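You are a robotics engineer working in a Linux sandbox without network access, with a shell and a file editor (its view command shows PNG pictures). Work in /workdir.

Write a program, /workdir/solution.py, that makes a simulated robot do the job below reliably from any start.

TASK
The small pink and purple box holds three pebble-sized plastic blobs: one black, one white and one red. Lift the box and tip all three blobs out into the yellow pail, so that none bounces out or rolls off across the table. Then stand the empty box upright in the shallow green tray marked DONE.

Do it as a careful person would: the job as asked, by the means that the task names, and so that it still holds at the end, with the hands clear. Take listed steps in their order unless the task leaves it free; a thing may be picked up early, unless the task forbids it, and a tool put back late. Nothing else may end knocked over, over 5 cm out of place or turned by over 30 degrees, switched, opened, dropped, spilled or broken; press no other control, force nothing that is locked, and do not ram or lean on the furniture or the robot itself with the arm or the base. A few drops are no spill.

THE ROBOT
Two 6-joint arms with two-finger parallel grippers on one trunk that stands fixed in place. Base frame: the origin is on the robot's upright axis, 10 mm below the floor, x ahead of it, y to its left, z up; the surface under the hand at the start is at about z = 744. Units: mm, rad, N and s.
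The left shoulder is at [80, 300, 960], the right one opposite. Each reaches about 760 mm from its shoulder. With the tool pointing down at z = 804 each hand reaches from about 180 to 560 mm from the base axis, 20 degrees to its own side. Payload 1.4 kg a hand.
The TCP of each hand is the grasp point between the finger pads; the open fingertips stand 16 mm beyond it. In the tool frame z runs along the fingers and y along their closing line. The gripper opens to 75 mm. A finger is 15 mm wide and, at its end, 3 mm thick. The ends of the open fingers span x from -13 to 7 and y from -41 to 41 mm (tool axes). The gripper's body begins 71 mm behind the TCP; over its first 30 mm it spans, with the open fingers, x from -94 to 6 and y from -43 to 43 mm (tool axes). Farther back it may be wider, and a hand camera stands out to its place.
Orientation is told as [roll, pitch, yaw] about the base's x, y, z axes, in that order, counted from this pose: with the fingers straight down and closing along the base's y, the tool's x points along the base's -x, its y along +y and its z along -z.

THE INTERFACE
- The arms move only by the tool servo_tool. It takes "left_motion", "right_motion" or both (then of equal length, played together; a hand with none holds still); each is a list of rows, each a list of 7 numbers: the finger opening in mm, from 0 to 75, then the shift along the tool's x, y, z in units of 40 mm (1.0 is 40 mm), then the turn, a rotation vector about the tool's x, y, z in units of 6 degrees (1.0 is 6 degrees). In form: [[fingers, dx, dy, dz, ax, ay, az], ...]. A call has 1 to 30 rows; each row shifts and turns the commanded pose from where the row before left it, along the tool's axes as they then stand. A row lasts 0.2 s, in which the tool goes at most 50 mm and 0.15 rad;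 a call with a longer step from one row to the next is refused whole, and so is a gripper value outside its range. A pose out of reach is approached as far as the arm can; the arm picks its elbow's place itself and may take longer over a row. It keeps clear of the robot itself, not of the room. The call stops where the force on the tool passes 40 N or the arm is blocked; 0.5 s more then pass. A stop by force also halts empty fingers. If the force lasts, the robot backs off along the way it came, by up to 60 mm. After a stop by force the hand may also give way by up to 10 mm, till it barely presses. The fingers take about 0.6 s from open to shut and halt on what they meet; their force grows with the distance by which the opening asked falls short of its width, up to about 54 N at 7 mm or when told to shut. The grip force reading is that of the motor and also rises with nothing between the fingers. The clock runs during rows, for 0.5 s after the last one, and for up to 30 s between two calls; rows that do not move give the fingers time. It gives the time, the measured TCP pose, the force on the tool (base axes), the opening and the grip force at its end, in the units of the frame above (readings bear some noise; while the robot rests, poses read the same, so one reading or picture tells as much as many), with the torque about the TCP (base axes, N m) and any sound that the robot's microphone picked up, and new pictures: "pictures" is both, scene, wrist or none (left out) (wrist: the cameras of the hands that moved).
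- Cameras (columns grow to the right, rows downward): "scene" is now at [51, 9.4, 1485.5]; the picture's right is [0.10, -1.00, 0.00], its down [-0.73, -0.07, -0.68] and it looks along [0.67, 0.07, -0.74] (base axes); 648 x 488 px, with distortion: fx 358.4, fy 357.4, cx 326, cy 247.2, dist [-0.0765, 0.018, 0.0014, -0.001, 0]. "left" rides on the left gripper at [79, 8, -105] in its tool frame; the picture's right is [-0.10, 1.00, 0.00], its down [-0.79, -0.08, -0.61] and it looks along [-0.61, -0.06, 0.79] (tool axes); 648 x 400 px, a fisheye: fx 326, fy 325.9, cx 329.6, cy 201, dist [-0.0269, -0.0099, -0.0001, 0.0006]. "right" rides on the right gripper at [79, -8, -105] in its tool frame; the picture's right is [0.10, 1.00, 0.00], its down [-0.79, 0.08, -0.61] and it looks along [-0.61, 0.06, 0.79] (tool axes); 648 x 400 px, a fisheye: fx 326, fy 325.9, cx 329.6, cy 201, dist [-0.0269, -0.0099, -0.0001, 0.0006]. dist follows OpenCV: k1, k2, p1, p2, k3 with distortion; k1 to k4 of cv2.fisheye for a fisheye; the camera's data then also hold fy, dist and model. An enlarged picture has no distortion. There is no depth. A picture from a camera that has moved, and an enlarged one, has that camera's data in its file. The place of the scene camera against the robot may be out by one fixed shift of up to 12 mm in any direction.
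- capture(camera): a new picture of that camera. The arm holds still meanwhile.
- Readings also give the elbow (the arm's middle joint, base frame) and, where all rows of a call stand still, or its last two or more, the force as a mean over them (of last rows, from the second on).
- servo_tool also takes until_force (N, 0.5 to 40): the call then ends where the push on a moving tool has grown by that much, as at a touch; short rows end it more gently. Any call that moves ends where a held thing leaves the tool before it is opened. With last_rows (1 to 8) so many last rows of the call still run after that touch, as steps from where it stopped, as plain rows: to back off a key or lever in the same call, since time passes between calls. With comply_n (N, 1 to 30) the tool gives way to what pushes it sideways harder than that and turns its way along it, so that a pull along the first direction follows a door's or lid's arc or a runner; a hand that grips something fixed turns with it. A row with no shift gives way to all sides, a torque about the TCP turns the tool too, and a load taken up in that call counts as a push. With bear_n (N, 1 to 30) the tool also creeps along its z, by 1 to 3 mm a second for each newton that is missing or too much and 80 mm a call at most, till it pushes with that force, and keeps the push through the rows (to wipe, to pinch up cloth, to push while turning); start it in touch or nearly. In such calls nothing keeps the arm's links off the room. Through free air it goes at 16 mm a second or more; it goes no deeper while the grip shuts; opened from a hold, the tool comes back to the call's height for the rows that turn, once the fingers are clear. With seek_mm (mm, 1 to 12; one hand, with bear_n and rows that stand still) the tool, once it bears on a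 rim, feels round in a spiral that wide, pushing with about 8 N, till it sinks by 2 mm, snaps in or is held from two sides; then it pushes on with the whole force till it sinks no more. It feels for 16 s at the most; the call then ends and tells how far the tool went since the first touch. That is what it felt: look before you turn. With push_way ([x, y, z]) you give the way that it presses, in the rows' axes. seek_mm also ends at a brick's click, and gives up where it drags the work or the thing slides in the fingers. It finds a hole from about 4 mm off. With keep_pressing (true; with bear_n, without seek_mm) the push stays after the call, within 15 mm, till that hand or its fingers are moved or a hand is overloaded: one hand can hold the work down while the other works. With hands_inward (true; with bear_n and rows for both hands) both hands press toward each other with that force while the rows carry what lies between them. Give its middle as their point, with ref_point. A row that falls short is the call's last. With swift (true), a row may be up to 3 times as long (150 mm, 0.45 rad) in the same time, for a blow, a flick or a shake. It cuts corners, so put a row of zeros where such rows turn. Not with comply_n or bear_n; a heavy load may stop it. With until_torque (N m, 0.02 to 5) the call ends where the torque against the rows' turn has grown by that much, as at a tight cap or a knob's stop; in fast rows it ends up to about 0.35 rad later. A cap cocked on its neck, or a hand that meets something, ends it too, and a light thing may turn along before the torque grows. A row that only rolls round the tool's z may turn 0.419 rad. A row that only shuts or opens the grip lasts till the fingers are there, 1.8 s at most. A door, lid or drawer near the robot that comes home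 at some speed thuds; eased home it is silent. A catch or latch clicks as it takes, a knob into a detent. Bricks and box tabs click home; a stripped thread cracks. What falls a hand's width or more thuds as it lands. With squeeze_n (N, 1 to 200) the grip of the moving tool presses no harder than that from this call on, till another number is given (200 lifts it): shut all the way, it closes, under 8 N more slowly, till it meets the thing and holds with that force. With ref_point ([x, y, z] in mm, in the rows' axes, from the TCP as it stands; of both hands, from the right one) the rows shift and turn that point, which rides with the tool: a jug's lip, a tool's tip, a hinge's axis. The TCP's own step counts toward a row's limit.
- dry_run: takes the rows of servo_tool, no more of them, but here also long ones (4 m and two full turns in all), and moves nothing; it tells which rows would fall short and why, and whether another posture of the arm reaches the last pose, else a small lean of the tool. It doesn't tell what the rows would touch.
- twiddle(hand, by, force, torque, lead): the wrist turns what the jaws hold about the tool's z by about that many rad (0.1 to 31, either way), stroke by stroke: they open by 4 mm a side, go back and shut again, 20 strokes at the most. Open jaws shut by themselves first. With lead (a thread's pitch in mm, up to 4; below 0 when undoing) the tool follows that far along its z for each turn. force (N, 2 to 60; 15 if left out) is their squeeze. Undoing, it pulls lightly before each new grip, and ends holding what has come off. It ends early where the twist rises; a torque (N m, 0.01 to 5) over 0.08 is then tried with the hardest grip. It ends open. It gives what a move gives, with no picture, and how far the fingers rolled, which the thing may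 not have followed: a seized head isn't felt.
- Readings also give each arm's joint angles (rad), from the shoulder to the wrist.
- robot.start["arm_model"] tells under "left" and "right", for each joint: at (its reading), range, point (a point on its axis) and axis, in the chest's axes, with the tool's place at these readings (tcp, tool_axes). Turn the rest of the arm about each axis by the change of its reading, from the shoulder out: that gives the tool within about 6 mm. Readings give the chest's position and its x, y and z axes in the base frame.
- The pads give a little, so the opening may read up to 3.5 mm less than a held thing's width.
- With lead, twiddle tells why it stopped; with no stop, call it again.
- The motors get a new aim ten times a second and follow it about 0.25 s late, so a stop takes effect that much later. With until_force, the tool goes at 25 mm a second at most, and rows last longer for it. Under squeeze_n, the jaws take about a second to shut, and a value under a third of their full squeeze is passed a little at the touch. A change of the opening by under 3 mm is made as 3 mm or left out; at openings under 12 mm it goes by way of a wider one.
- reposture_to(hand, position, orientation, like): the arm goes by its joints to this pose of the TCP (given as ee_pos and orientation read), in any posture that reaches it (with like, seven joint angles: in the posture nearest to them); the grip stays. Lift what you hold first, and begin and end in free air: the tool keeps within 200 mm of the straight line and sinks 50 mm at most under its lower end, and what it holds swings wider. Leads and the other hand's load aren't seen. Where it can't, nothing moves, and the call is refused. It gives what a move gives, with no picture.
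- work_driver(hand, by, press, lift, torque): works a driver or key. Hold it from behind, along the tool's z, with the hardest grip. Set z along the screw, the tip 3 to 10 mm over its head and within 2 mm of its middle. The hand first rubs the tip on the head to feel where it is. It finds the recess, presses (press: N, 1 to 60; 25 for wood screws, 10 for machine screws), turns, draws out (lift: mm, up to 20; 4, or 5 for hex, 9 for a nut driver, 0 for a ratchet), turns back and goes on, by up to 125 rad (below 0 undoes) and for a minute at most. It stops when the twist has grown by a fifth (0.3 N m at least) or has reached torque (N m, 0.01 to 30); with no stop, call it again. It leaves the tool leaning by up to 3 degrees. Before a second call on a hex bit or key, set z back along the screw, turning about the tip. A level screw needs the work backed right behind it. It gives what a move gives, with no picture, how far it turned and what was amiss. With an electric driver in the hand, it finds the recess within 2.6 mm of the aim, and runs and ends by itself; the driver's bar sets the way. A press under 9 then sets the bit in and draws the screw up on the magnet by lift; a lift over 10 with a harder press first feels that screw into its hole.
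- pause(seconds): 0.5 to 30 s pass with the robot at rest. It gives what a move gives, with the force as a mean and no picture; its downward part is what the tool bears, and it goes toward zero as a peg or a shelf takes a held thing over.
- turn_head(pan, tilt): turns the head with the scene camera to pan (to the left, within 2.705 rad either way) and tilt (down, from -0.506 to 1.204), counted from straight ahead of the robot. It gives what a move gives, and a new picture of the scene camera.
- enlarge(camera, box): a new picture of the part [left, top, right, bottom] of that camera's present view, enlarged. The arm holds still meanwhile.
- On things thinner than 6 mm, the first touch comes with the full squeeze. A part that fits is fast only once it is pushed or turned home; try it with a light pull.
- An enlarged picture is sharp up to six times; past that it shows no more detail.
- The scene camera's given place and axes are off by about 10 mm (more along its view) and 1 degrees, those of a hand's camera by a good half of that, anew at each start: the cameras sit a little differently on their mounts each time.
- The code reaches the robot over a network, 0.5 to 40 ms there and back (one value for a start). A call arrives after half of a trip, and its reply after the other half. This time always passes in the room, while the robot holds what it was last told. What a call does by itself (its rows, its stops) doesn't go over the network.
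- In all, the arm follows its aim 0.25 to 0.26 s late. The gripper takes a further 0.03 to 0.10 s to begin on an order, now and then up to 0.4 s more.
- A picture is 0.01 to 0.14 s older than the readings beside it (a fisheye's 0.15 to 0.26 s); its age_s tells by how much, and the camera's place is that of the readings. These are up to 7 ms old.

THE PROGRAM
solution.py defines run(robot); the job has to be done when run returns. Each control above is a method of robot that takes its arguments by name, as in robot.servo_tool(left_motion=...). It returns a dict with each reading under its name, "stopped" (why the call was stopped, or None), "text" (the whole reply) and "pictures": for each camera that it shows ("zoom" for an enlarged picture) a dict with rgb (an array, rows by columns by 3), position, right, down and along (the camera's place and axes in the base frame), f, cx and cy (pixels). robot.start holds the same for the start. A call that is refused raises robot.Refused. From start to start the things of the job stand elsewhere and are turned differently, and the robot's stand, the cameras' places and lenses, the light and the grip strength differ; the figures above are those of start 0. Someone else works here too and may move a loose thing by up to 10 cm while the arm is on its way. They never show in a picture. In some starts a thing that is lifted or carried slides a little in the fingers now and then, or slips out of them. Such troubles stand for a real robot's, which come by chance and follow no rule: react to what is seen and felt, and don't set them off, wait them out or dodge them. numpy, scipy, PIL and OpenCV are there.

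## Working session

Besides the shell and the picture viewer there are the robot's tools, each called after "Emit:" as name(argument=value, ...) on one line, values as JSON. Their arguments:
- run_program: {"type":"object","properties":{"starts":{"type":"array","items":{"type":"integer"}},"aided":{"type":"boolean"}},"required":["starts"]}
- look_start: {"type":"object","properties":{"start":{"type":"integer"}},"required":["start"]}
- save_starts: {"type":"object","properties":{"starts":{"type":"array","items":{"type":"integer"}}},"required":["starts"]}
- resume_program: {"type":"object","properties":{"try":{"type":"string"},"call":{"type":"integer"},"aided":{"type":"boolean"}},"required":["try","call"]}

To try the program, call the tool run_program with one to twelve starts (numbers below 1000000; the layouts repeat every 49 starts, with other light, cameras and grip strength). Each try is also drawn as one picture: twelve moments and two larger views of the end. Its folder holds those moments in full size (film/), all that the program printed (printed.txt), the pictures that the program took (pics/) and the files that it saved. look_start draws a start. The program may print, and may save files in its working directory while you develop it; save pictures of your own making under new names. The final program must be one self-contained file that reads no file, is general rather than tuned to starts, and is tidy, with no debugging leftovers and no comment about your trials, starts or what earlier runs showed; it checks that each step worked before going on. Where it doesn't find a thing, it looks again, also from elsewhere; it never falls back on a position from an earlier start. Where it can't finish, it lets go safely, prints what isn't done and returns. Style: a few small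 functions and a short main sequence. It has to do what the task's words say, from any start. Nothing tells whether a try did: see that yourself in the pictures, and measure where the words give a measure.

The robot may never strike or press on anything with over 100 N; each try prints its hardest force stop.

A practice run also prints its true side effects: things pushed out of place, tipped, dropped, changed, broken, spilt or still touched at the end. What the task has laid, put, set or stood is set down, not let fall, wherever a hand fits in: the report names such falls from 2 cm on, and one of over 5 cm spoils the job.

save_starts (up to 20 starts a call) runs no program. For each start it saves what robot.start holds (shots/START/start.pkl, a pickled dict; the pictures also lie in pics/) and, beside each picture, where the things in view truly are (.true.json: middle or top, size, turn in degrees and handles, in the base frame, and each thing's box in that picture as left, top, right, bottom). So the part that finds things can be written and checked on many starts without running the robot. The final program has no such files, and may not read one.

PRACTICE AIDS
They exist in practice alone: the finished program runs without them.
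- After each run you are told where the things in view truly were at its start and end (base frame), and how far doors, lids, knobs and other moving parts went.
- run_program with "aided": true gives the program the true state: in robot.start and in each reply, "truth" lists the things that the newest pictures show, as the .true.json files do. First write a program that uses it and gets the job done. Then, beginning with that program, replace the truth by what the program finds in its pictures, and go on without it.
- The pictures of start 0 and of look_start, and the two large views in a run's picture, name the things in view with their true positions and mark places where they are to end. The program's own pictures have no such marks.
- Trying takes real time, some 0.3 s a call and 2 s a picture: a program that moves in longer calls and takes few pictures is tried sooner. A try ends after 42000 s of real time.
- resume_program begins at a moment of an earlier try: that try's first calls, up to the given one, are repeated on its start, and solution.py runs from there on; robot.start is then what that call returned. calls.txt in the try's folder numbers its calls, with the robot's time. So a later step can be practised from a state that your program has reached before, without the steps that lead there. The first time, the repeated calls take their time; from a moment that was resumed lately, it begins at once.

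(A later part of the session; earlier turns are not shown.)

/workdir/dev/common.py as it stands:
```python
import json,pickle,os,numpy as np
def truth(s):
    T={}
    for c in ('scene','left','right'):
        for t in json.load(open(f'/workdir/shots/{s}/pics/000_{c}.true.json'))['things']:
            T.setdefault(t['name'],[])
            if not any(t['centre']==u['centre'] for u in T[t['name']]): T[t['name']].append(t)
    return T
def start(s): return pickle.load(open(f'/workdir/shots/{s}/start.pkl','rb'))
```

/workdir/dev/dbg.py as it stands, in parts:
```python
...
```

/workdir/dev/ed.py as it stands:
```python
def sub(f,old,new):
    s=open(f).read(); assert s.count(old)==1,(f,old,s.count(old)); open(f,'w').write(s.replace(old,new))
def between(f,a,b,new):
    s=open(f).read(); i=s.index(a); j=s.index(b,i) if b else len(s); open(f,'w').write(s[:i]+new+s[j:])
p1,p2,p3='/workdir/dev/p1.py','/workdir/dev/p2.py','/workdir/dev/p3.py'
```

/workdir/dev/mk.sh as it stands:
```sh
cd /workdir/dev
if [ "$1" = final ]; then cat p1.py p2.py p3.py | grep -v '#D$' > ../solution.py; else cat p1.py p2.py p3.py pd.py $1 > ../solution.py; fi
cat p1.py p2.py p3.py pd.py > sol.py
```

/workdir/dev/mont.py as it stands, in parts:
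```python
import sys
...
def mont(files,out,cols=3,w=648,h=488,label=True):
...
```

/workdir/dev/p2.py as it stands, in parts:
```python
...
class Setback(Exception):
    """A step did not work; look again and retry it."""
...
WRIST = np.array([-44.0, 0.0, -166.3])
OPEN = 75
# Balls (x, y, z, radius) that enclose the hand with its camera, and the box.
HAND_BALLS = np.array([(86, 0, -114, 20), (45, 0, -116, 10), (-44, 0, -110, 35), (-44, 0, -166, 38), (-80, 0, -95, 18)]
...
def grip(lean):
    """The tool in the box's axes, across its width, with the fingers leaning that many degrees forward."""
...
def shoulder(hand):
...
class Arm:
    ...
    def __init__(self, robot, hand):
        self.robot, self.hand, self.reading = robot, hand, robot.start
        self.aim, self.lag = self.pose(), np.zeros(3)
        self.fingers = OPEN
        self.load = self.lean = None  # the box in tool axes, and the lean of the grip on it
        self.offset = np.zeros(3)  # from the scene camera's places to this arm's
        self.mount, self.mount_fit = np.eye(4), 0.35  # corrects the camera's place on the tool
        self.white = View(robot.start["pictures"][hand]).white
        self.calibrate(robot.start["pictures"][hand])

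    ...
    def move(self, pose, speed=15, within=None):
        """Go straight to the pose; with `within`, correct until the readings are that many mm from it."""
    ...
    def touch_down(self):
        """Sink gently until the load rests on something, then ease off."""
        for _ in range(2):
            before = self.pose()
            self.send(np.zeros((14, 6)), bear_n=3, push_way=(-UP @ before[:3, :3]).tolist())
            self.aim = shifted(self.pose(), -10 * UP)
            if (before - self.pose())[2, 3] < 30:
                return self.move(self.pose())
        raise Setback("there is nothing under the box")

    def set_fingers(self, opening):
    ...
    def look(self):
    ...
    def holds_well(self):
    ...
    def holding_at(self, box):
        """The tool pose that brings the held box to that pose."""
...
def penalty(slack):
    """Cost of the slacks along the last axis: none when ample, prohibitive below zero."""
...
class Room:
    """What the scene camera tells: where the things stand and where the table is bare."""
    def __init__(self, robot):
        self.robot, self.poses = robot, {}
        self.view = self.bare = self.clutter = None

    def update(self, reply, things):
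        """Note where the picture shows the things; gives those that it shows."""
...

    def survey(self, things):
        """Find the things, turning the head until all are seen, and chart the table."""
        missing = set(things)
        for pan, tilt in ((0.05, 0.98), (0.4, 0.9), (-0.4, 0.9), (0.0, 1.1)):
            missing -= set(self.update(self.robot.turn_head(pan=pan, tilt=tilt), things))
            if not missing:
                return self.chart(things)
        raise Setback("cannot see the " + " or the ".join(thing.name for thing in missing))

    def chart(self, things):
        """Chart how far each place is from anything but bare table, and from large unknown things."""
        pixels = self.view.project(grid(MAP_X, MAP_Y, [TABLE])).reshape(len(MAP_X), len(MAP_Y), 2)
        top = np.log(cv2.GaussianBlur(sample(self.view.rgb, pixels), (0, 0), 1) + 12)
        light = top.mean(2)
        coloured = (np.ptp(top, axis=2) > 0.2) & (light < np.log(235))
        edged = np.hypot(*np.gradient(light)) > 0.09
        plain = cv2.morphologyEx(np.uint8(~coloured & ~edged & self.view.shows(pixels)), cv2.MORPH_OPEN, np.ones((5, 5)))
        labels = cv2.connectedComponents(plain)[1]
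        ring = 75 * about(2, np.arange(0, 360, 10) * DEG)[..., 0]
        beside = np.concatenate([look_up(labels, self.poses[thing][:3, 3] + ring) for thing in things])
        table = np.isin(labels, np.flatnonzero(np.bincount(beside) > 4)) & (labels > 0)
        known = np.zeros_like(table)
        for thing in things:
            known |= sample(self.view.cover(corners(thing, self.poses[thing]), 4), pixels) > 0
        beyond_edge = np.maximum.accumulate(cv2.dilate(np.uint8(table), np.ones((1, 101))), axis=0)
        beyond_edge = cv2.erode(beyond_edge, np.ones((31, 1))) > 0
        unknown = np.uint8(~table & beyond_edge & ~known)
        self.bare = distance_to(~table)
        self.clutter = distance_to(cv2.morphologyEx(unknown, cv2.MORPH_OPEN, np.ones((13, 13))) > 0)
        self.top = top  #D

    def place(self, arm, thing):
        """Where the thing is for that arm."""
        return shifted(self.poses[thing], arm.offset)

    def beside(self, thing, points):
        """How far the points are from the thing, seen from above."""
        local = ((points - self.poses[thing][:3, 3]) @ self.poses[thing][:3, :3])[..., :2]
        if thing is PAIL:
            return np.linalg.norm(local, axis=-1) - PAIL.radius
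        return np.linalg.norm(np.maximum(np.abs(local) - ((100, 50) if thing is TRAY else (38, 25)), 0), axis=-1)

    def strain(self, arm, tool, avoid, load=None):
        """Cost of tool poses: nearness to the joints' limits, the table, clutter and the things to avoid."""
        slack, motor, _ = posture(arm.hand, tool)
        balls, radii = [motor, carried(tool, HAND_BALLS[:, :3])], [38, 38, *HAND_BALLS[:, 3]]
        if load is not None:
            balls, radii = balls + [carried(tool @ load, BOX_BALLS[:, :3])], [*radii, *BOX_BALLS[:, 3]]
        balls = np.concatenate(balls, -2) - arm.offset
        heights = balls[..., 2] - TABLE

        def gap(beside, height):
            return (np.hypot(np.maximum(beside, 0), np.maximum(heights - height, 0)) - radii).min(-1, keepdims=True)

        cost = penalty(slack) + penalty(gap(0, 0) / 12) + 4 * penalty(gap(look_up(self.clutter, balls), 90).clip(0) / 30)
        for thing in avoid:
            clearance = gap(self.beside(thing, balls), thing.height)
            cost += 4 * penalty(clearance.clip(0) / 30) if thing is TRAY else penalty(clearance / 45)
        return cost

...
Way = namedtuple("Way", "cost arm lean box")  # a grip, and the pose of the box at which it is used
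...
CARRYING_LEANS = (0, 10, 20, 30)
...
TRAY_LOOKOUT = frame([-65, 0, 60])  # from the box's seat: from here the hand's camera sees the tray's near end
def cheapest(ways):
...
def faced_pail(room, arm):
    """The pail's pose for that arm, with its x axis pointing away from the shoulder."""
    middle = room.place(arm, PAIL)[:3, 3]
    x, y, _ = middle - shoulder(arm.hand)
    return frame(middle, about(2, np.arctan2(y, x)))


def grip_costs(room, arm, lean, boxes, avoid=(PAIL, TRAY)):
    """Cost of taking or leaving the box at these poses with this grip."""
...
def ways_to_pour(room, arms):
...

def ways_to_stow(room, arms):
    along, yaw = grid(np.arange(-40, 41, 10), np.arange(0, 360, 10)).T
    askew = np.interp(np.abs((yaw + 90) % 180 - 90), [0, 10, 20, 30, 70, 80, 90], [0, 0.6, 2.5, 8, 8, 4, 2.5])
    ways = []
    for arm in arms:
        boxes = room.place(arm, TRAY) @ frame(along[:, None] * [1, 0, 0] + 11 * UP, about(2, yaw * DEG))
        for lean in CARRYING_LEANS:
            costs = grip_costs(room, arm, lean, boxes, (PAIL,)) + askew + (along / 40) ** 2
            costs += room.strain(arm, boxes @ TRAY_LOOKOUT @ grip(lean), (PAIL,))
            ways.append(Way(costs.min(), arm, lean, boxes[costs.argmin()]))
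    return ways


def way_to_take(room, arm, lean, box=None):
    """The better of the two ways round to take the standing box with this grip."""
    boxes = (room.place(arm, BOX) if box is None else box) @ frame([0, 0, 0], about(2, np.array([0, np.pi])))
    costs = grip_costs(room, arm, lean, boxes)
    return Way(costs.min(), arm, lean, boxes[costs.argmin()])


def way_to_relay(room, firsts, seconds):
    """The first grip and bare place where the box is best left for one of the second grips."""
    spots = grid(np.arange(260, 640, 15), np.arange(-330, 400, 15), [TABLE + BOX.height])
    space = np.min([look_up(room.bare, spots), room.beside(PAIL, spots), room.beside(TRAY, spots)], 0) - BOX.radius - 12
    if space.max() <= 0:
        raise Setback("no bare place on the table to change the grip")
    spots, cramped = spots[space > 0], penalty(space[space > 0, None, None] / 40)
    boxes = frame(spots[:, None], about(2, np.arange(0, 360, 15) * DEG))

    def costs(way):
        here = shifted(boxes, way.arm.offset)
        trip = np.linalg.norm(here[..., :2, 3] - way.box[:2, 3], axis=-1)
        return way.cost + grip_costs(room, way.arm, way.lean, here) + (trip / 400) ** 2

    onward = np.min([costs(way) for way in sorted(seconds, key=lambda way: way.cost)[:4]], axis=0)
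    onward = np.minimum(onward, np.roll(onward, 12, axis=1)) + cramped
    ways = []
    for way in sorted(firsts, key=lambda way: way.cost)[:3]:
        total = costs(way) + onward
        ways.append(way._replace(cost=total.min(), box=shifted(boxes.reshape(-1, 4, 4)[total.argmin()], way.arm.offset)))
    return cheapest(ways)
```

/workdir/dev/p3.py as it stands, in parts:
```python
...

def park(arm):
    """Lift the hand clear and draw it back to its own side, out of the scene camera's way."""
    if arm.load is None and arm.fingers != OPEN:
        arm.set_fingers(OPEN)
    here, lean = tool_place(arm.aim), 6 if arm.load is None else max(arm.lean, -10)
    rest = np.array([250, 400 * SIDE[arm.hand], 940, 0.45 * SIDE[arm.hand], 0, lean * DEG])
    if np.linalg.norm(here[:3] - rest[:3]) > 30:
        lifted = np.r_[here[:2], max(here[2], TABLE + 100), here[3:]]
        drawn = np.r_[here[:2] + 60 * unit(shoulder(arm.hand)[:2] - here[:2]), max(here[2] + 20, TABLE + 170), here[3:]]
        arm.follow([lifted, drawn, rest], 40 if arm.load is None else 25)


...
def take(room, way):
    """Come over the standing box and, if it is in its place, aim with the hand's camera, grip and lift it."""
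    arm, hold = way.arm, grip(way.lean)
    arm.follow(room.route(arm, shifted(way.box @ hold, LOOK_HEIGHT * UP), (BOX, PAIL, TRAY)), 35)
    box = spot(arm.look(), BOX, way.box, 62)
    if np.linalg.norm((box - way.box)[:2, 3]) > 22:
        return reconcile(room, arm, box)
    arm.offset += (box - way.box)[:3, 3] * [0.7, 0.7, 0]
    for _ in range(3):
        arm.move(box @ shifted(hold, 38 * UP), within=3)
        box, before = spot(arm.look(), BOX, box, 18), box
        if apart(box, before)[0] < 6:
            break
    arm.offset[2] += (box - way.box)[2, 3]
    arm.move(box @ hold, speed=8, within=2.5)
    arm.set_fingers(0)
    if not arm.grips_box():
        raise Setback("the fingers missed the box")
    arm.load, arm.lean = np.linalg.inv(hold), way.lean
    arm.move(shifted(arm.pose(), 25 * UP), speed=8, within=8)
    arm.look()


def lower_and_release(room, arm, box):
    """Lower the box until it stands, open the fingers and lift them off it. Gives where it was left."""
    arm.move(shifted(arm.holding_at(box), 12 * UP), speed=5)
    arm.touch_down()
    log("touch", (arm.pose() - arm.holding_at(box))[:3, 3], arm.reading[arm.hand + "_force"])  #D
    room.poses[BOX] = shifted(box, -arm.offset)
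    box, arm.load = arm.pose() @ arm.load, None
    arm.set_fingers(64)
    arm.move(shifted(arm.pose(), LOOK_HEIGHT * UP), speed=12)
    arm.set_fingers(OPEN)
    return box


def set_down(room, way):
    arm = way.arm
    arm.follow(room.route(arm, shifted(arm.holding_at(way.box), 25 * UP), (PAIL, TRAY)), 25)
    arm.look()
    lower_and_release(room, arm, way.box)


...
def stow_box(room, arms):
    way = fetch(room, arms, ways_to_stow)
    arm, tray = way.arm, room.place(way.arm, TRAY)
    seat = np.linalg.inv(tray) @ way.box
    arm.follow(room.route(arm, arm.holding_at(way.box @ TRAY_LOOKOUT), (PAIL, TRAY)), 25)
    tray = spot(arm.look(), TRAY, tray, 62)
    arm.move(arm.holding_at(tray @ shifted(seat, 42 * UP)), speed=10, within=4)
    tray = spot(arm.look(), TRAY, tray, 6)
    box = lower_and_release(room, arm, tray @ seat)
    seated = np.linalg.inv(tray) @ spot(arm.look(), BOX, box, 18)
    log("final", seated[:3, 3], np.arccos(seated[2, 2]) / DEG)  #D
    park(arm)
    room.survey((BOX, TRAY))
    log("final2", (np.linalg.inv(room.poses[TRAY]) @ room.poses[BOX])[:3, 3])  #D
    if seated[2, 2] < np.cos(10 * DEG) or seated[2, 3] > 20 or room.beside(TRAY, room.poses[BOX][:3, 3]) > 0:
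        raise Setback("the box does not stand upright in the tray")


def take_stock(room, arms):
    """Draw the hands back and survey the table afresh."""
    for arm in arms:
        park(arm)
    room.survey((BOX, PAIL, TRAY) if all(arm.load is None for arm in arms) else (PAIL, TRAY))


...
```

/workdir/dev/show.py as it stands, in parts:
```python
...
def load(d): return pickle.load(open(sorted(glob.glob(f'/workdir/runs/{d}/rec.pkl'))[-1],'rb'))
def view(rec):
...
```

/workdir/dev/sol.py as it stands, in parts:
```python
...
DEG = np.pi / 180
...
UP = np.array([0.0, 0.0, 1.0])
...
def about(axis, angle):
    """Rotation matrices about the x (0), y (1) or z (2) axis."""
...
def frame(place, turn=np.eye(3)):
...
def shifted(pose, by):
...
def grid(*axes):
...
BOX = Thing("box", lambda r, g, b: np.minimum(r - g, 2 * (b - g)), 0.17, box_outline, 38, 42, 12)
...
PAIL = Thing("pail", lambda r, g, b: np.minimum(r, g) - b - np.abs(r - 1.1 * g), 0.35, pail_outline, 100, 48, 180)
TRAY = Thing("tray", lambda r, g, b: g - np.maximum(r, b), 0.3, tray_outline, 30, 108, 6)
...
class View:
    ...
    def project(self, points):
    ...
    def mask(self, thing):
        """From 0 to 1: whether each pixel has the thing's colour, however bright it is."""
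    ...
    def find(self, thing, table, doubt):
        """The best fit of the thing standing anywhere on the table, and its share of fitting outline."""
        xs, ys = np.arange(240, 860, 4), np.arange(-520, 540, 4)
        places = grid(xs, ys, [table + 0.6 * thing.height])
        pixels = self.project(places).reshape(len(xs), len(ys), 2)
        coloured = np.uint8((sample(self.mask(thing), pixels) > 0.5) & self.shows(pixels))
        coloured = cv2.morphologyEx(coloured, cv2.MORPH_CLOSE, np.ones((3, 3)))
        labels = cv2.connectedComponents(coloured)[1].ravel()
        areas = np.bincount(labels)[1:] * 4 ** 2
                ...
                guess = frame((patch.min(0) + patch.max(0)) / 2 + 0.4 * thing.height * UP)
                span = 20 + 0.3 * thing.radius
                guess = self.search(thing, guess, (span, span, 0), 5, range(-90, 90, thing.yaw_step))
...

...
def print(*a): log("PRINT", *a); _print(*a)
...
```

```bash
cd /workdir && python3 dev/sum.py 013; python3 dev/moved.py 013_start{20,23,24,25,28,31}; grep -h "rough\|reconc" runs/013*/log.txt | tr '\n' ' '; tail -32 runs/013_start20/log.txt | head -16 | cut -c1-120; grep -v "lip\|load" runs/013_start23/log.txt | cut -c1-120 | head -60
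```

```text
013_start20: l30/0.4 l-30/0.9 r30/2.7 r30/3.5 | fit box 0.26 pail 0.72 tray 1.00 mount 0.94 0.90 | touch -2.6 6. 6.3 | route 0.1
   true lip [19  1 11] [22  4 16] zmin 10 max tilt 120.0 thuds [113.]
    [12] load1 box [530.4 260.3 795.2] fit=0.88 d=[ 7.9 -0.9 -0.3] r=[-0.  -0.9 -1. ]
    [15] load1 box [451.1 137.2 811.2] fit=0.96 d=[-7.2 -5.7  3.6] r=[-1.   1.5 -0.2]
    [79] PRINT Setback: the box is not where it was
    [107] PRINT Setback: cannot see the box
    [111] PRINT Setback: cannot see the box
    [115] PRINT Setback: cannot see the box
    [119] PRINT Setback: cannot see the box
    [119] PRINT Not done: the box is not standing in the tray.
013_start23: l30/4.0 l-30/0.9 r20/0.3 r20/0.4 r30/1.4 | fit box 0.18 pail 0.71 tray 1.00 mount 0.98 0.92 | touch 0.3 5.8 -0.1 | route 0.4
   true lip [18  3  9] [23  4 14] zmin 6 max tilt 122.0 thuds [104. 106. 106.]
    [19] load1 box [449.2  71.5 799.6] fit=0.88 d=[-5.4 -2.9 -6.7] r=[ 4.5 -4.1 -0.1]
    [90] STOPPED stopped in row 4 (right hand): the held thing left the tool; the commanded pose is now the measured one
    [90] PRINT Setback: the box slipped out of the fingers
    [101] PRINT Setback: the box is not where it was
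    [130] PRINT Setback: cannot see the box
    [134] PRINT Setback: cannot see the box
    [138] PRINT Setback: cannot see the box
    [138] PRINT Not done: the box is not standing in the tray.
013_start24: l30/3.6 l30/3.5 l-30/0.9 r20/0.3 | fit box 0.99 pail 0.69 tray 0.84 mount 0.96 0.93 | touch -0.1 17.4 1.7 | route 0.4
   true lip [15  2  7] [20  6 13] zmin 7 max tilt 117.0 thuds [112.]
    [17] load1 box [539.3 274.9 800.1] fit=0.88 d=[ 9.1 -1.8 -4.4] r=[ 0.  -1.4 -0.3]
    [20] load1 box [445.9 102.1 803.9] fit=0.87 d=[-7.1 -5.1  1.7] r=[0.9 0.  0.3]
    [37] load1 box [446.9 112.4 784.2] fit=0.86 d=[ 3.2  3.8 -5.3] r=[-2.5  2.7  0.3]
013_start25: l20/0.2 l-35/1.0 r20/1.1 r20/0.3 r30/1.5 | fit box 0.99 pail 0.70 tray 0.89 mount 0.77 0.87 | touch -1.7 1.8 2.8 | route 0.7
   true lip [17  1 10] [21  4 14] zmin 9 max tilt 120.0 thuds [108.]
    [92] load1 box [503.3  83.5 792.3] fit=0.91 d=[ 9.5  5.2 -3.2] r=[ 0.3 -0.2 -0.2]
    [95] load1 box [487.  -73.2 843. ] fit=0.94 d=[-3.8  8.5  2.7] r=[ 0.6  0.9 -0.5]
013_start28: l20/0.5 l-30/0.9 r10/0.1 r20/0.3 r10/0.1 | fit box 0.13 pail 0.79 tray 0.77 mount 0.99 0.90 | touch 2.1 13.9 -2.6 5. | route 0.3
   true lip [20 -6  9] [26 -3 15] zmin 8 max tilt 120.0 thuds [113.]
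    [74] PRINT Setback: the box is not where it was
    [87] load1 box [488.1 -36.3 783.7] fit=0.93 d=[11.4  7.9 -5.3] r=[ 1.5 -1.  -0.2]
013_start31: l30/0.4 l30/0.4 l-25/1.1 l-25/1.1 r20/0.3 r20/0.3 r30/0.7 | fit box 0.99 pail 0.72 tray 0.89 mount 0.95 1.00 | touch 3. -0.1 2.5 2.9 | route 104.1
   true lip [19 -5 12] [23  1 16] zmin 10 max tilt 122.0 thuds [106. 107.]
    [17] load1 box [499.2 311.3 782.5] fit=0.92 d=[ 9.2 -0.4 -3.6] r=[ 0.1 -0.5 -0.3]
    [20] load1 box [542.5 182.9 799.9] fit=0.95 d=[-4.6 -6.7  3. ] r=[-1.3  1.  -0.2]
    [37] load1 box [543.3 184.6 768.7] fit=0.93 d=[ -2.1  -1.6 -23.5] r=[-0.2  0.2 -0.3]
    [38] PRINT Setback: no clear way for the left arm
    [91] load1 box [455.4  33.8 795.8] fit=0.82 d=[-1.2 -4.6 -5.3] r=[-3.3  0.7 -0.1]
    [120] STOPPED stopped in row 5 (right hand): the held thing left the tool; the commanded pose is now the measured one
    [120] PRINT Setback: the box slipped out of the fingers
013_start20 small pail calls 54 55 [-1.  0.  0.]
013_start23 small pail calls 9 10 [ 4. -4.  0.]
013_start23 small pail calls 10 11 [ 1. -1.  0.]
013_start23 small pail calls 11 12 [ 0. -1.  0.]
013_start24 small pail calls 12 13 [ 4. -7.  0.]
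013_start28 small pail calls 54 55 [-1.  0.  0.]
[36] rough 40.7 [60] rough 4.8 [41] rough 50.9 [66] rough 4.0 [7] reconciled left [-19.3 -27.5   4.6] [41] rough 46.6 [64] rough 2.4 [36] rough 40.3 [61] rough 1.4 [76] reconciled right [-23.  -10.    4.5] [82] reconciled right [-23.9  -9.5  -1.2] [37] rough 55.5 [60] rough 4.5 [7] reconciled left [15.6 20.9 -7.9] [65] rough 48.4 [88] rough 5.9 [104] reconciled right [ 5.6 31.6  4.9] [91] scene tray [ 712.3 -206.   764.7] fit=0.16 d=[ 92.2 -87.3  -0.3] r=[ 0.   0.  49.1]
[91] ways [('r', 30, 2.6)]
[91] route right -60.0 0.0 35.0 0.1 0.7 0.0
[93] load0 box [535.7 -76.8 841.5] fit=0.59 d=[-0.1 -0.2 -0.3] r=[-0.2 -0.  -0. ]
[93] load1 box [532.1 -76.2 842.4] fit=0.96 d=[-3.7  0.5  0.7] r=[-1.5  0.7 -0.3]
[93] load taken
[93] tray tray [ 627.2 -123.2  763.4] fit=1.00 d=[ 3.8 -4.1 -0.7] r=[-0.2  0.6  1.6]
[95] tray tray [ 623.6 -124.4  764. ] fit=1.00 d=[-3.7 -1.1  0.7] r=[ 0.4 -0.7  0.2]
[98] touch [3.1 0.9 6.3] [-1.8, -0.5, 0.2]
[102] box box [ 601.4 -109.2  776.4] fit=1.00 d=[ 1.3  0.1 -5. ] r=[-0.3  0.6 -0.7]
[102] final [-26.7   2.9  12.4] 0.324148505024328
[104] scene box [ 713.9 -335.2  773. ] fit=0.15 d=[ 120.1 -225.5   -2.9] r=[-0.3  0.  79.8]
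[105] scene box [ 710.1 -327.6  772.3] fit=0.29 d=[ 116.3 -218.    -3.6] r=[-0.3  0.  70.2]
[106] scene box [ 718.5 -336.6  772.5] fit=0.32 d=[ 124.7 -226.9   -3.4] r=[-0.3 -0.  81.6]
[107] scene box [ 712.6 -336.   772.6] fit=0.20 d=[ 118.8 -226.3   -3.3] r=[-0.3 -0.  82.4]
[107] PRINT Setback: cannot see the box
[0] mount left fingers [399.5 298.9 891.1] fit=0.98 d=[ 0.6 -0.8  5.6] r=[ 0.4  0.2 -0.1]
[0] mount right fingers [ 397.3 -301.2  881.6] fit=0.74 d=[-0.2 -1.4 -3.8] r=[-0.   0.2 -0.1]
[3] scene box [529.5 262.7 755.4] fit=0.91 
[3] scene pail [569.7 159.3 825.5] fit=1.00 
[3] scene tray [ 576.8 -127.7  734. ] fit=1.00 
[4] scene tray [ 577.1 -127.8  733.3] fit=0.98 d=[ 22.9  -5.7 -31.7] r=[ 0.1  0.2 -0. ]
[4] ways [('l', -35, 0.0), ('l', -30, 0.3), ('r', -35, 0.7), ('r', -30, 0.7), ('r', -25, 0.7), ('r', -20, 1.1)]
[4] take left 30 4.0 direct 335.1 relay 5.7
[4] route left 0.0 0.0 120.0 0.5 0.7 0.0
[6] box box [536.7 255.8 780.7] fit=1.00 d=[19.7 -0.9  7.7] r=[-2.2 -2.7 -0.5]
[9] box box [535.9 260.6 780.2] fit=1.00 d=[-0.7  4.8 -0.4] r=[-0.  -0.3  0.4]
[17] scene tray [ 576.1 -127.4  734.5] fit=0.97 d=[ 22.1  -5.3 -30.5] r=[0.1 0.3 0.3]
[17] ways [('l', -35, 0.0), ('l', -30, 0.1), ('l', -25, 2.1), ('r', -35, 0.7), ('r', -30, 0.7), ('r', -25, 0.7), ('r', -
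[17] route left 0.0 0.0 120.0 0.5 0.2 0.4
[22] touch [1.1 0.7 0.3] [-4.4, 2.6, -0.5]
[26] scene pail [ 638.1 -167.5  835. ] fit=0.17 d=[  70.8 -319.1    0. ] r=[-0.   0.  11.5]
[26] scene tray [ 577.4 -128.   733. ] fit=0.96 d=[ 23.5  -6.  -32. ] r=[ 0.1  0.3 -0.3]
[26] ways [('l', -35, 0.0), ('l', -30, 0.1), ('l', -25, 2.1), ('r', -35, 0.7), ('r', -30, 0.7), ('r', -25, 0.7), ('r', -
[26] take left -30 0.9 direct 0.9 relay 1.8
[26] route left -60.0 0.0 0.0 0.5 0.2 0.0
[29] box box [451.8  71.7 772.9] fit=1.00 d=[-10.9  -9.7  -7.3] r=[-1.9  0.8 -0.5]
[32] box box [452.3  72.8 770.3] fit=1.00 d=[ 0.5  1.1 -2.6] r=[-0.5  0.7  0.1]
[38] scene pail [569.6 151.7 832.3] fit=0.38 d=[ 2.3  0.1 -2.7] r=[0.  0.  1.4]
[38] scene tray [ 562.3 -123.2  750.3] fit=0.65 d=[  8.1  -0.9 -14.7] r=[ 0.   0.1 -0.2]
[38] ways [('l', -35, 0.0), ('l', -30, 0.1), ('r', -35, 0.7), ('r', -30, 0.7), ('r', -25, 0.7), ('r', -20, 1.1)]
[38] route left -60.0 0.0 120.0 0.1 0.2 0.2
[41] rough 50.9
[41] pail pail [590.  144.9 847.5] fit=0.81 d=[16.4  0.7 15.1] r=[-0.7 -1.1 -0. ]
[44] pail pail [591.5 151.9 847.2] fit=1.00 d=[ 1.6  6.9 -0.3] r=[-1.3 -1.2 -0. ]
[47] pail pail [590.1 153.7 848.5] fit=1.00 d=[-1.4  1.9  1.3] r=[ 0.1 -0.8  0. ]
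[51] pail pail [588.3 154.1 849.1] fit=0.98 d=[-1.7  0.3  0.6] r=[ 0.5 -0.5  0. ]
[55] HEARD thud
[55] pail pail [586.1 153.2 849.3] fit=0.71 d=[-2.2 -0.9  0.2] r=[-0.8 -0.3 -0. ]
[56] HEARD thud
[57] HEARD thud
[59] pail pail [585.3 154.1 850. ] fit=0.72 d=[-0.8  0.9  0.7] r=[1.9 0.8 0.1]
[66] empty box [533.3 170.2 941.1] fit=1.00 
[66] rough 4.0
[67] scene tray [ 577.7 -127.9  732.5] fit=0.99 d=[ 26.1  -7.3 -32.5] r=[0.1 0.3 0.4]
[67] ways [('r', 0, 6.9), ('r', 10, 1.0), ('r', 20, 0.2), ('r', 30, 0.4)]
[67] route left -120.0 0.0 0.0 0.5 0.7 0.0
[73] touch [ 2.8 -0.5  5.8] [-3.1, 4.8, 0.8]
[77] scene box [ 820.1 -486.   774.3] fit=0.49 d=[ 380.1 -531.     1.3] r=[-0.  -0.  74.9]
[77] scene pail [569.  152.3 831.8] fit=0.56 d=[ 1.4  0.3 -3.2] r=[ 0.  -0.  17.3]
[77] scene tray [ 557.8 -122.7  754.8] fit=0.65 d=[  3.8  -0.6 -10.2] r=[ 0.   0.  -0.1]
[77] ways [('r', 0, 6.0), ('r', 10, 0.8), ('r', 20, 0.2), ('r', 30, 0.4)]
[77] take right 20 0.3 direct 0.3 relay 0.9
[78] route right 0.0 0.0 0.0 0.5 0.7 0.0
[80] mount right fingers [441.1  44.  828.3] fit=0.92 d=[ 1.6 -0.5 -3.5] r=[-0.1  0.2 -0.1]
[80] box box [454.6  45.5 773.8] fit=1.00 d=[14.6  0.5  0.8] r=[ 1.7  2.9 -1.5]
[83] box box [458.3  42.9 774.3] fit=1.00 d=[ 3.7 -2.6  0.4] r=[ 0.1 -0.3 -0.7]
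[89] scene pail [570.9 153.5 831. ] fit=0.64 d=[ 3.2  1.4 -4. ] r=[-0.1 -0.1  2.9]
[89] scene tray none
[89] ways [('r', 0, 9.4), ('r', 10, 1.4), ('r', 20, 0.2), ('r', 30, 0.4)]
[89] route right 0.0 60.0 35.0 0.1 0.7 0.1
[90] STOPPED stopped in row 4 (right hand): the held thing left the tool; the commanded pose is now the measured one
[93] scene box [460.3  47.1 755.9] fit=0.93 d=[ 20.3   2.1 -17.1] r=[  -0.2   -0.  -172.7]
[93] scene tray [ 576.8 -127.8  733.7] fit=0.99 d=[ 26.4  -6.9 -31.3] r=[0.1 0.3 0.1]
[94] scene tray [ 576.8 -127.6  733.8] fit=1.00 d=[ 22.7  -5.4 -31.2] r=[ 0.1  0.3 -0.2]
[94] ways [('r', 0, 9.9), ('r', 10, 1.6), ('r', 20, 0.2), ('r', 30, 0.4)]
```

```bash
cd /workdir && python3 - <<'E'
import sys,glob; sys.path.insert(0,'/workdir/dev')
import numpy as np, sol as M, cv2
from show import load, view
from mont import mont
L=[]
for d,c,p,h in (('013_start20',104,[598,-108,770],40),('013_start23',127,[560,-125,770],40),('013_start23',17,[540,220,800],75),('013_start24',18,[560,250,800],75)):
    R,C=load(d); r=[r for r in R if r[1]=='scene' and r[0]==c][0]
    v=view(r); u=v.project(np.array([p]))[0].astype(int); sl=np.s_[max(u[1]-h,0):u[1]+h,max(u[0]-h,0):u[0]+h]
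    L.append((f'{d[4:]} {r[0]}',np.clip(v.rgb,0,255).astype(np.uint8)[sl]))
    if h==40: L.append(('mask',np.repeat((255*v.mask(M.BOX)).astype(np.uint8)[sl][...,None],3,2)))
mont(L,'/workdir/dev/v.png',4,380,380)
E
python3 dev/offs.py 013_start20 013_start23 013_start25 013_start28 013_start31; sed -n 20,45p runs/013_start31/log.txt | cut -c1-130
```

```text
013_start20
 3S-box[7,5,-7]@523,266 3S-pail[0,3,-5] 3S-tray[12,2,-17] 4S-box[7,5,-7]@523,266 4S-pail[1,3,-6] 4S-tray[11,3,-16] 6L-box[6,-6,6]@523,266 22S-box[9,4,-13]@457,149 25L-box[-5,-10,-2]@457,149 36L-pail[-3,-14,14] 74R-box[1,5,1]@465,-21 81S-box[5,3,-8]@451,-86 82S-box[5,3,-8]@451,-86 84R-box[2,4,-1]@451,-86 93R-tray[5,1,-2] 102R-box[3,-1,-1]@598,-108
013_start23
 3S-box[-3,3,-21]@532,260 3S-pail[-13,0,-14] 3S-tray[4,1,-34] 4S-box[-4,2,-19]@532,260 4S-pail[-14,0,-13] 4S-tray[4,1,-35] 6L-box[5,-4,5]@532,260 26S-box[-4,2,-15]@460,81 29L-box[-8,-9,-3]@460,81 41L-pail[2,-8,8] 80R-box[-3,0,-2]@458,45 93S-box[-3,1,-20]@463,46 94S-box[-3,1,-20]@463,46 96R-box[-4,1,-1]@463,46 103S-box[-2,0,-18]@449,130 104S-box[-3,0,-18]@449,130 106R-box[-3,1,0]@449,130 116R-tray[3,-4,-6] 125R-box[4,0,-5]@569,-131 127S-box[250,-355,-5]@569,-131
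013_start25
 3S-box[19,7,-2]@473,369 3S-pail[17,5,0] 3S-tray[18,-2,6] 4S-box[21,9,-6]@473,369 4S-pail[17,5,0] 4S-tray[19,-2,4] 6L-box[3,-1,-1]@473,369 22S-box[22,3,-7]@425,112 25L-box[-3,-1,-4]@425,112 36L-pail[1,-3,0] 75R-box[0,-9,-3]@434,54 76S-box[21,1,-3]@434,54 77S-box[21,1,-3]@434,54 79R-box[1,-8,-8]@486,88 82S-box[23,1,-5]@486,88 83S-box[24,1,-6]@486,88 85R-box[1,-9,-7]@486,88 95R-tray[-2,-11,-3] 105R-box[-3,-8,-2]@510,-131 107S-box[32,-5,-14]@510,-131
013_start28
 3S-box[4,6,4]@459,261 3S-pail[0,-2,3] 3S-tray[-9,-3,7] 4S-box[3,5,5]@459,261 4S-pail[1,-2,3] 4S-tray[-9,-3,7] 6L-box[4,0,0]@459,261 23S-box[8,2,-7]@466,135 25L-box[-2,-2,-4]@466,135 37L-pail[3,-3,8] 76S-box[-1,-3,3]@477,-31 77S-box[0,-3,2]@477,-31 79R-box[0,-12,-8]@477,-31 99R-box[2,-20,-3]@376,69 109R-tray[-5,1,-10] 119R-box[-2,-5,-4]@412,-184 121S-box[7,-10,-20]@412,-184
013_start31
 3S-box[-5,-16,-15]@491,311 3S-pail[-16,-16,-3] 3S-tray[-1,-18,-15] 4S-box[-5,-16,-14]@491,311 4S-pail[-16,-16,-2] 4S-tray[-1,-17,-13] 6L-box[1,-2,-6]@491,311 7S-box[-8,-18,-8]@491,311 10L-box[1,0,-5]@491,311 30L-box[-1,2,-2]@545,184 54L-box[0,2,-2]@439,233 65L-pail[-2,-1,-4] 98S-box[-3,-14,-11]@452,39 101R-box[-5,17,7]@452,39 102S-box[-4,-14,-8]@452,39 104S-box[-3,-14,-11]@452,39 105S-box[-3,-14,-11]@452,39 107R-box[-3,20,5]@452,39 123S-box[-4,-15,-9]@461,56 124S-box[-4,-15,-9]@461,56 126R-box[-5,19,7]@461,56 142R-tray[2,11,-4] 152R-box[3,12,4]@466,-128 154S-box[2,-18,-19]@466,-128
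[17] load taken
[18] ways [('l', -35, 0.7), ('l', -30, 0.7), ('l', -25, 0.4), ('l', -20, 1.1), ('r', -35, 0.6), ('r', -30, 0.7), ('r', -25, 0.7), 
[18] route left 0.0 0.0 0.0 0.5 0.7 0.0
[20] load0 box [547.3 189.5 797.1] fit=0.53 d=[ 0.1 -0.1  0.2] r=[-0.1  0.1 -0. ]
[20] load1 box [542.5 182.9 799.9] fit=0.95 d=[-4.6 -6.7  3. ] r=[-1.3  1.  -0.2]
[20] load taken
[23] touch [ 1.  -1.4  3. ] [-5.3, 2.6, 0.3]
[27] scene box [512.1 162.4 773.8] fit=0.42 d=[-17.9  -2.6   0.8] r=[  0.    0.  -91.6]
[27] ways [('l', -35, 0.7), ('l', -30, 0.7), ('l', -25, 0.4), ('l', -20, 1.1), ('r', -35, 0.6), ('r', -30, 0.7), ('r', -25, 0.7), 
[27] take left -25 1.1 direct 1.1 relay 1.5
[27] route left -60.0 0.0 0.0 0.9 0.7 0.0
[30] box box [544.2 186.5 769.2] fit=1.00 d=[-1.4 -0.8  3. ] r=[-0.   0.6  0.2]
[32] box box [545.2 186.1 768.3] fit=1.00 d=[ 1.  -0.4 -0.9] r=[0.  0.7 0. ]
[37] load0 box [545.5 186.2 792.2] fit=0.03 d=[-0.  0. -0.] r=[0. 0. 0.]
[37] load1 box [543.3 184.6 768.7] fit=0.93 d=[ -2.1  -1.6 -23.5] r=[-0.2  0.2 -0.3]
[37] load taken
[38] scene pail [648.6  30.7 834.9] fit=0.62 d=[ 0.8 -0.2 -0.1] r=[-0.1  0.  20.1]
[38] ways [('l', -35, 0.6), ('l', -30, 0.6), ('l', -25, 0.4), ('l', -20, 1.1), ('r', -35, 0.7), ('r', -30, 0.7), ('r', -25, 0.6), 
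[38] route left -180.0 60.0 35.0 0.5 0.2 104.1
[38] PRINT Setback: no clear way for the left arm
[42] ways [('l', -35, 0.7), ('l', -30, 0.7), ('l', -25, 0.4), ('l', -20, 1.1), ('r', -35, 0.6), ('r', -30, 0.7), ('r', -25, 0.7), 
[42] route left 0.0 -60.0 0.0 0.5 0.7 0.0
[48] touch [ 0.2  3.5 -0.1] [-1.1, 1.2, -0.6]
[52] scene box [ 713.  -291.2  773.4] fit=0.29 d=[ 288.  -501.2    0.4] r=[   0.    -0.  -171.6]
[52] ways [('l', -35, 0.7), ('l', -30, 0.7), ('l', -25, 0.4), ('l', -20, 1.1), ('r', -35, 0.6), ('r', -30, 0.7), ('r', -25, 0.7), 
[52] take left -25 1.1 direct 1.1 relay 1.8
```

View /workdir/dev/v.png

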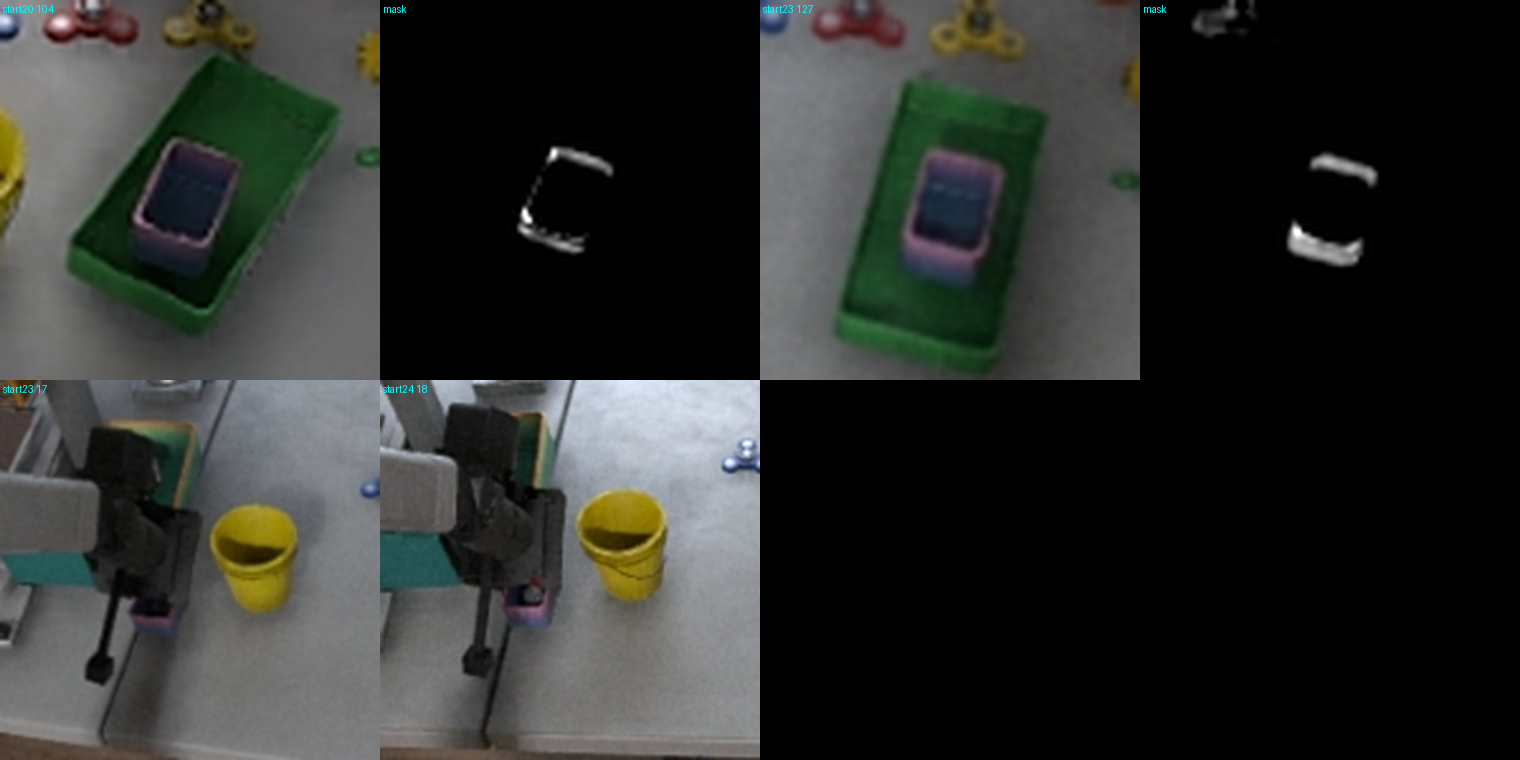

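```bash
cd /workdir/dev && python3 - <<'E'
from ed import *
sub(p1,"span = 20 + 0.3 * thing.radius","span = 33 + 0.2 * thing.radius")
sub(p2,"        self.offset = np.zeros(3)  # from the scene camera's places to this arm's\n","")
sub(p2,"""        self.robot, self.poses = robot, {}
""","""        self.robot, self.poses = robot, {}
        self.offset = np.zeros(3)  # from the scene camera's places to those of the arms' readings
""")
between(p2,"    def survey(self, things):","    def chart",'''    def survey(self, things):
        """Find the things, turning the head until all are seen, and chart the table.

        A thing that has gone out of sight is left for a hand's camera to seek where it was last seen.
        """
        missing = set(things)
        for pan, tilt in ((0.05, 0.98), (0.4, 0.9), (-0.4, 0.9), (0.0, 1.05)):
            if missing:
                missing -= set(self.update(self.robot.turn_head(pan=pan, tilt=tilt), things))
        if missing - set(self.poses):
            raise Setback("cannot see the " + " or the ".join(thing.name for thing in missing))
        self.chart(things)

''')
between(p2,"    def place(self, arm, thing):","    def beside",'''    def place(self, thing):
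        """Where the thing is for the arms."""
        return shifted(self.poses[thing], self.offset)

''')
sub(p2,"np.concatenate(balls, -2) - arm.offset","np.concatenate(balls, -2) - self.offset")
sub(p2,'''            cost += 4 * penalty(clearance.clip(0) / 30) if thing is TRAY else penalty(clearance / 45)
''','''            if thing is TRAY:
                cost += 4 * penalty(clearance.clip(0) / 30)
            else:
                cost += penalty(clearance.clip(0) / 45) + 4 * (3 - clearance[..., 0]).clip(0)
''')
sub(p2,'''"""The pail's pose for that arm, with its x axis pointing away from the shoulder."""
    middle = room.place(arm, PAIL)''','''"""The pail's pose, with its x axis pointing away from that arm's shoulder."""
    middle = room.place(PAIL)''')
between(p2,"def ways_to_stow","def way_to_take",'''def ways_to_stow(room, arms):
    along, yaw = grid(np.arange(-40, 41, 10), np.arange(0, 360, 10)).T
    askew = np.interp(np.abs((yaw + 90) % 180 - 90), [0, 10, 20, 30, 70, 80, 90], [0, 0.6, 2.5, 8, 8, 4, 2.5])
    boxes = room.place(TRAY) @ frame(along[:, None] * [1, 0, 0] + 11 * UP, about(2, yaw * DEG))
    ways = []
    for arm, lean in product(arms, CARRYING_LEANS):
        costs = grip_costs(room, arm, lean, boxes, (PAIL,)) + askew + (along / 40) ** 2
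        costs += room.strain(arm, boxes @ TRAY_LOOKOUT @ grip(lean), (PAIL,))
        ways.append(Way(costs.min(), arm, lean, boxes[costs.argmin()]))
    return ways


''')
sub(p2,"def way_to_take(room, arm, lean, box=None):","def way_to_take(room, arm, lean):")
sub(p2,"(room.place(arm, BOX) if box is None else box) @","room.place(BOX) @")
sub(p2,"boxes = frame(spots[:, None], about","boxes = frame(spots[:, None] + room.offset, about")
sub(p2,'''        here = shifted(boxes, way.arm.offset)
        trip = np.linalg.norm(here[..., :2, 3] - way.box[:2, 3], axis=-1)
        return way.cost + grip_costs(room, way.arm, way.lean, here) + (trip / 400) ** 2''','''        trip = np.linalg.norm(boxes[..., :2, 3] - way.box[:2, 3], axis=-1)
        return way.cost + grip_costs(room, way.arm, way.lean, boxes) + (trip / 400) ** 2''')
sub(p2,"box=shifted(boxes.reshape(-1, 4, 4)[total.argmin()], way.arm.offset)))","box=boxes.reshape(-1, 4, 4)[total.argmin()]))")
sub(p2,"np.zeros((14, 6)), bear_n","np.zeros((18, 6)), bear_n")
sub(p2,"[2, 3] < 30:","[2, 3] < 42:")
s=open(p3).read().replace("arm.offset","room.offset").replace("room.place(way.arm, TRAY)","room.place(TRAY)"); open(p3,'w').write(s)
sub(p3,"shifted(arm.holding_at(box), 12 * UP)","shifted(arm.holding_at(box), 18 * UP)")
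sub(p3,"shifted(arm.holding_at(way.box), 25 * UP)","shifted(arm.holding_at(way.box), 30 * UP)")
sub(p3,'''    arm.move(box @ hold, speed=8, within=2.5)
''','''    if room.beside(PAIL, box[:3, 3] - room.offset) < 80:
        arm.set_fingers(AJAR)
    arm.move(box @ hold, speed=8, within=2.5)
''')
sub(p3,"arm.set_fingers(64)","arm.set_fingers(AJAR)")
sub(p2,"OPEN = 75\n","OPEN, AJAR = 75, 64\n")
sub(p3,'''speed=8, within=8)
    arm.look()
''','''speed=8, within=8)
    arm.look()
    if not arm.holds_well():
        lower_and_release(room, arm, box)
''')
between(p3,'''    park(arm)
    room.survey((BOX, TRAY))''',"def take_stock",'''    if seated[2, 2] < np.cos(10 * DEG) or (np.abs(seated[:3, 3]) > [75, 35, 22]).any():
        raise Setback("the box does not stand upright in the tray")


''')
E
sh mk.sh; cat > plan4.py <<'E'
"""feasibility with true places and shifted estimates"""
import sys; sys.path.insert(0,'/workdir/dev')
import numpy as np, sol as M
from common import start,truth
class A:
    def __init__(s,h): s.hand=h; s.load=None
arms=[A('left'),A('right')]
for s in range(49):
    T=truth(s); room=M.Room(None); room.clutter=np.full((len(M.MAP_X),len(M.MAP_Y)),500.)
    for th,n in ((M.BOX,'small printed box'),(M.PAIL,'small pail'),(M.TRAY,'print tray')):
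        t=max(T[n],key=lambda t:t['centre'][1]); room.poses[th]=M.frame([*t['centre'][:2],M.TABLE+th.height],M.about(2,t['yaw']*M.DEG))
    dz=T['small pail'][0]['centre'][2]-50-M.TABLE; out=[]
    for dx in (0,15,30):
        room.offset=np.array([dx,0,dz])
        out.append([min(M.way_to_take(room,a,l).cost for a in arms for l in M.CARRYING_LEANS),M.cheapest(M.ways_to_pour(room,arms)).cost,M.cheapest(M.ways_to_stow(room,arms)).cost])
    out=np.array(out).T
    if out.max()>2.5: print(s,'take',out[0],'pour',out[1],'stow',out[2])
E
python3 plan4.py
```

```text
20 take [0.  0.  0.1] pour [0. 0. 0.] stow [2.2 4.  7. ]
23 take [3.2 3.2 3.2] pour [0. 0. 0.] stow [0.4 0.4 0.4]
24 take [18.8 18.8 18.8] pour [0. 0. 0.] stow [0. 0. 0.]
38 take [0. 0. 0.] pour [0. 0. 0.] stow [1.  1.4 2.9]
```

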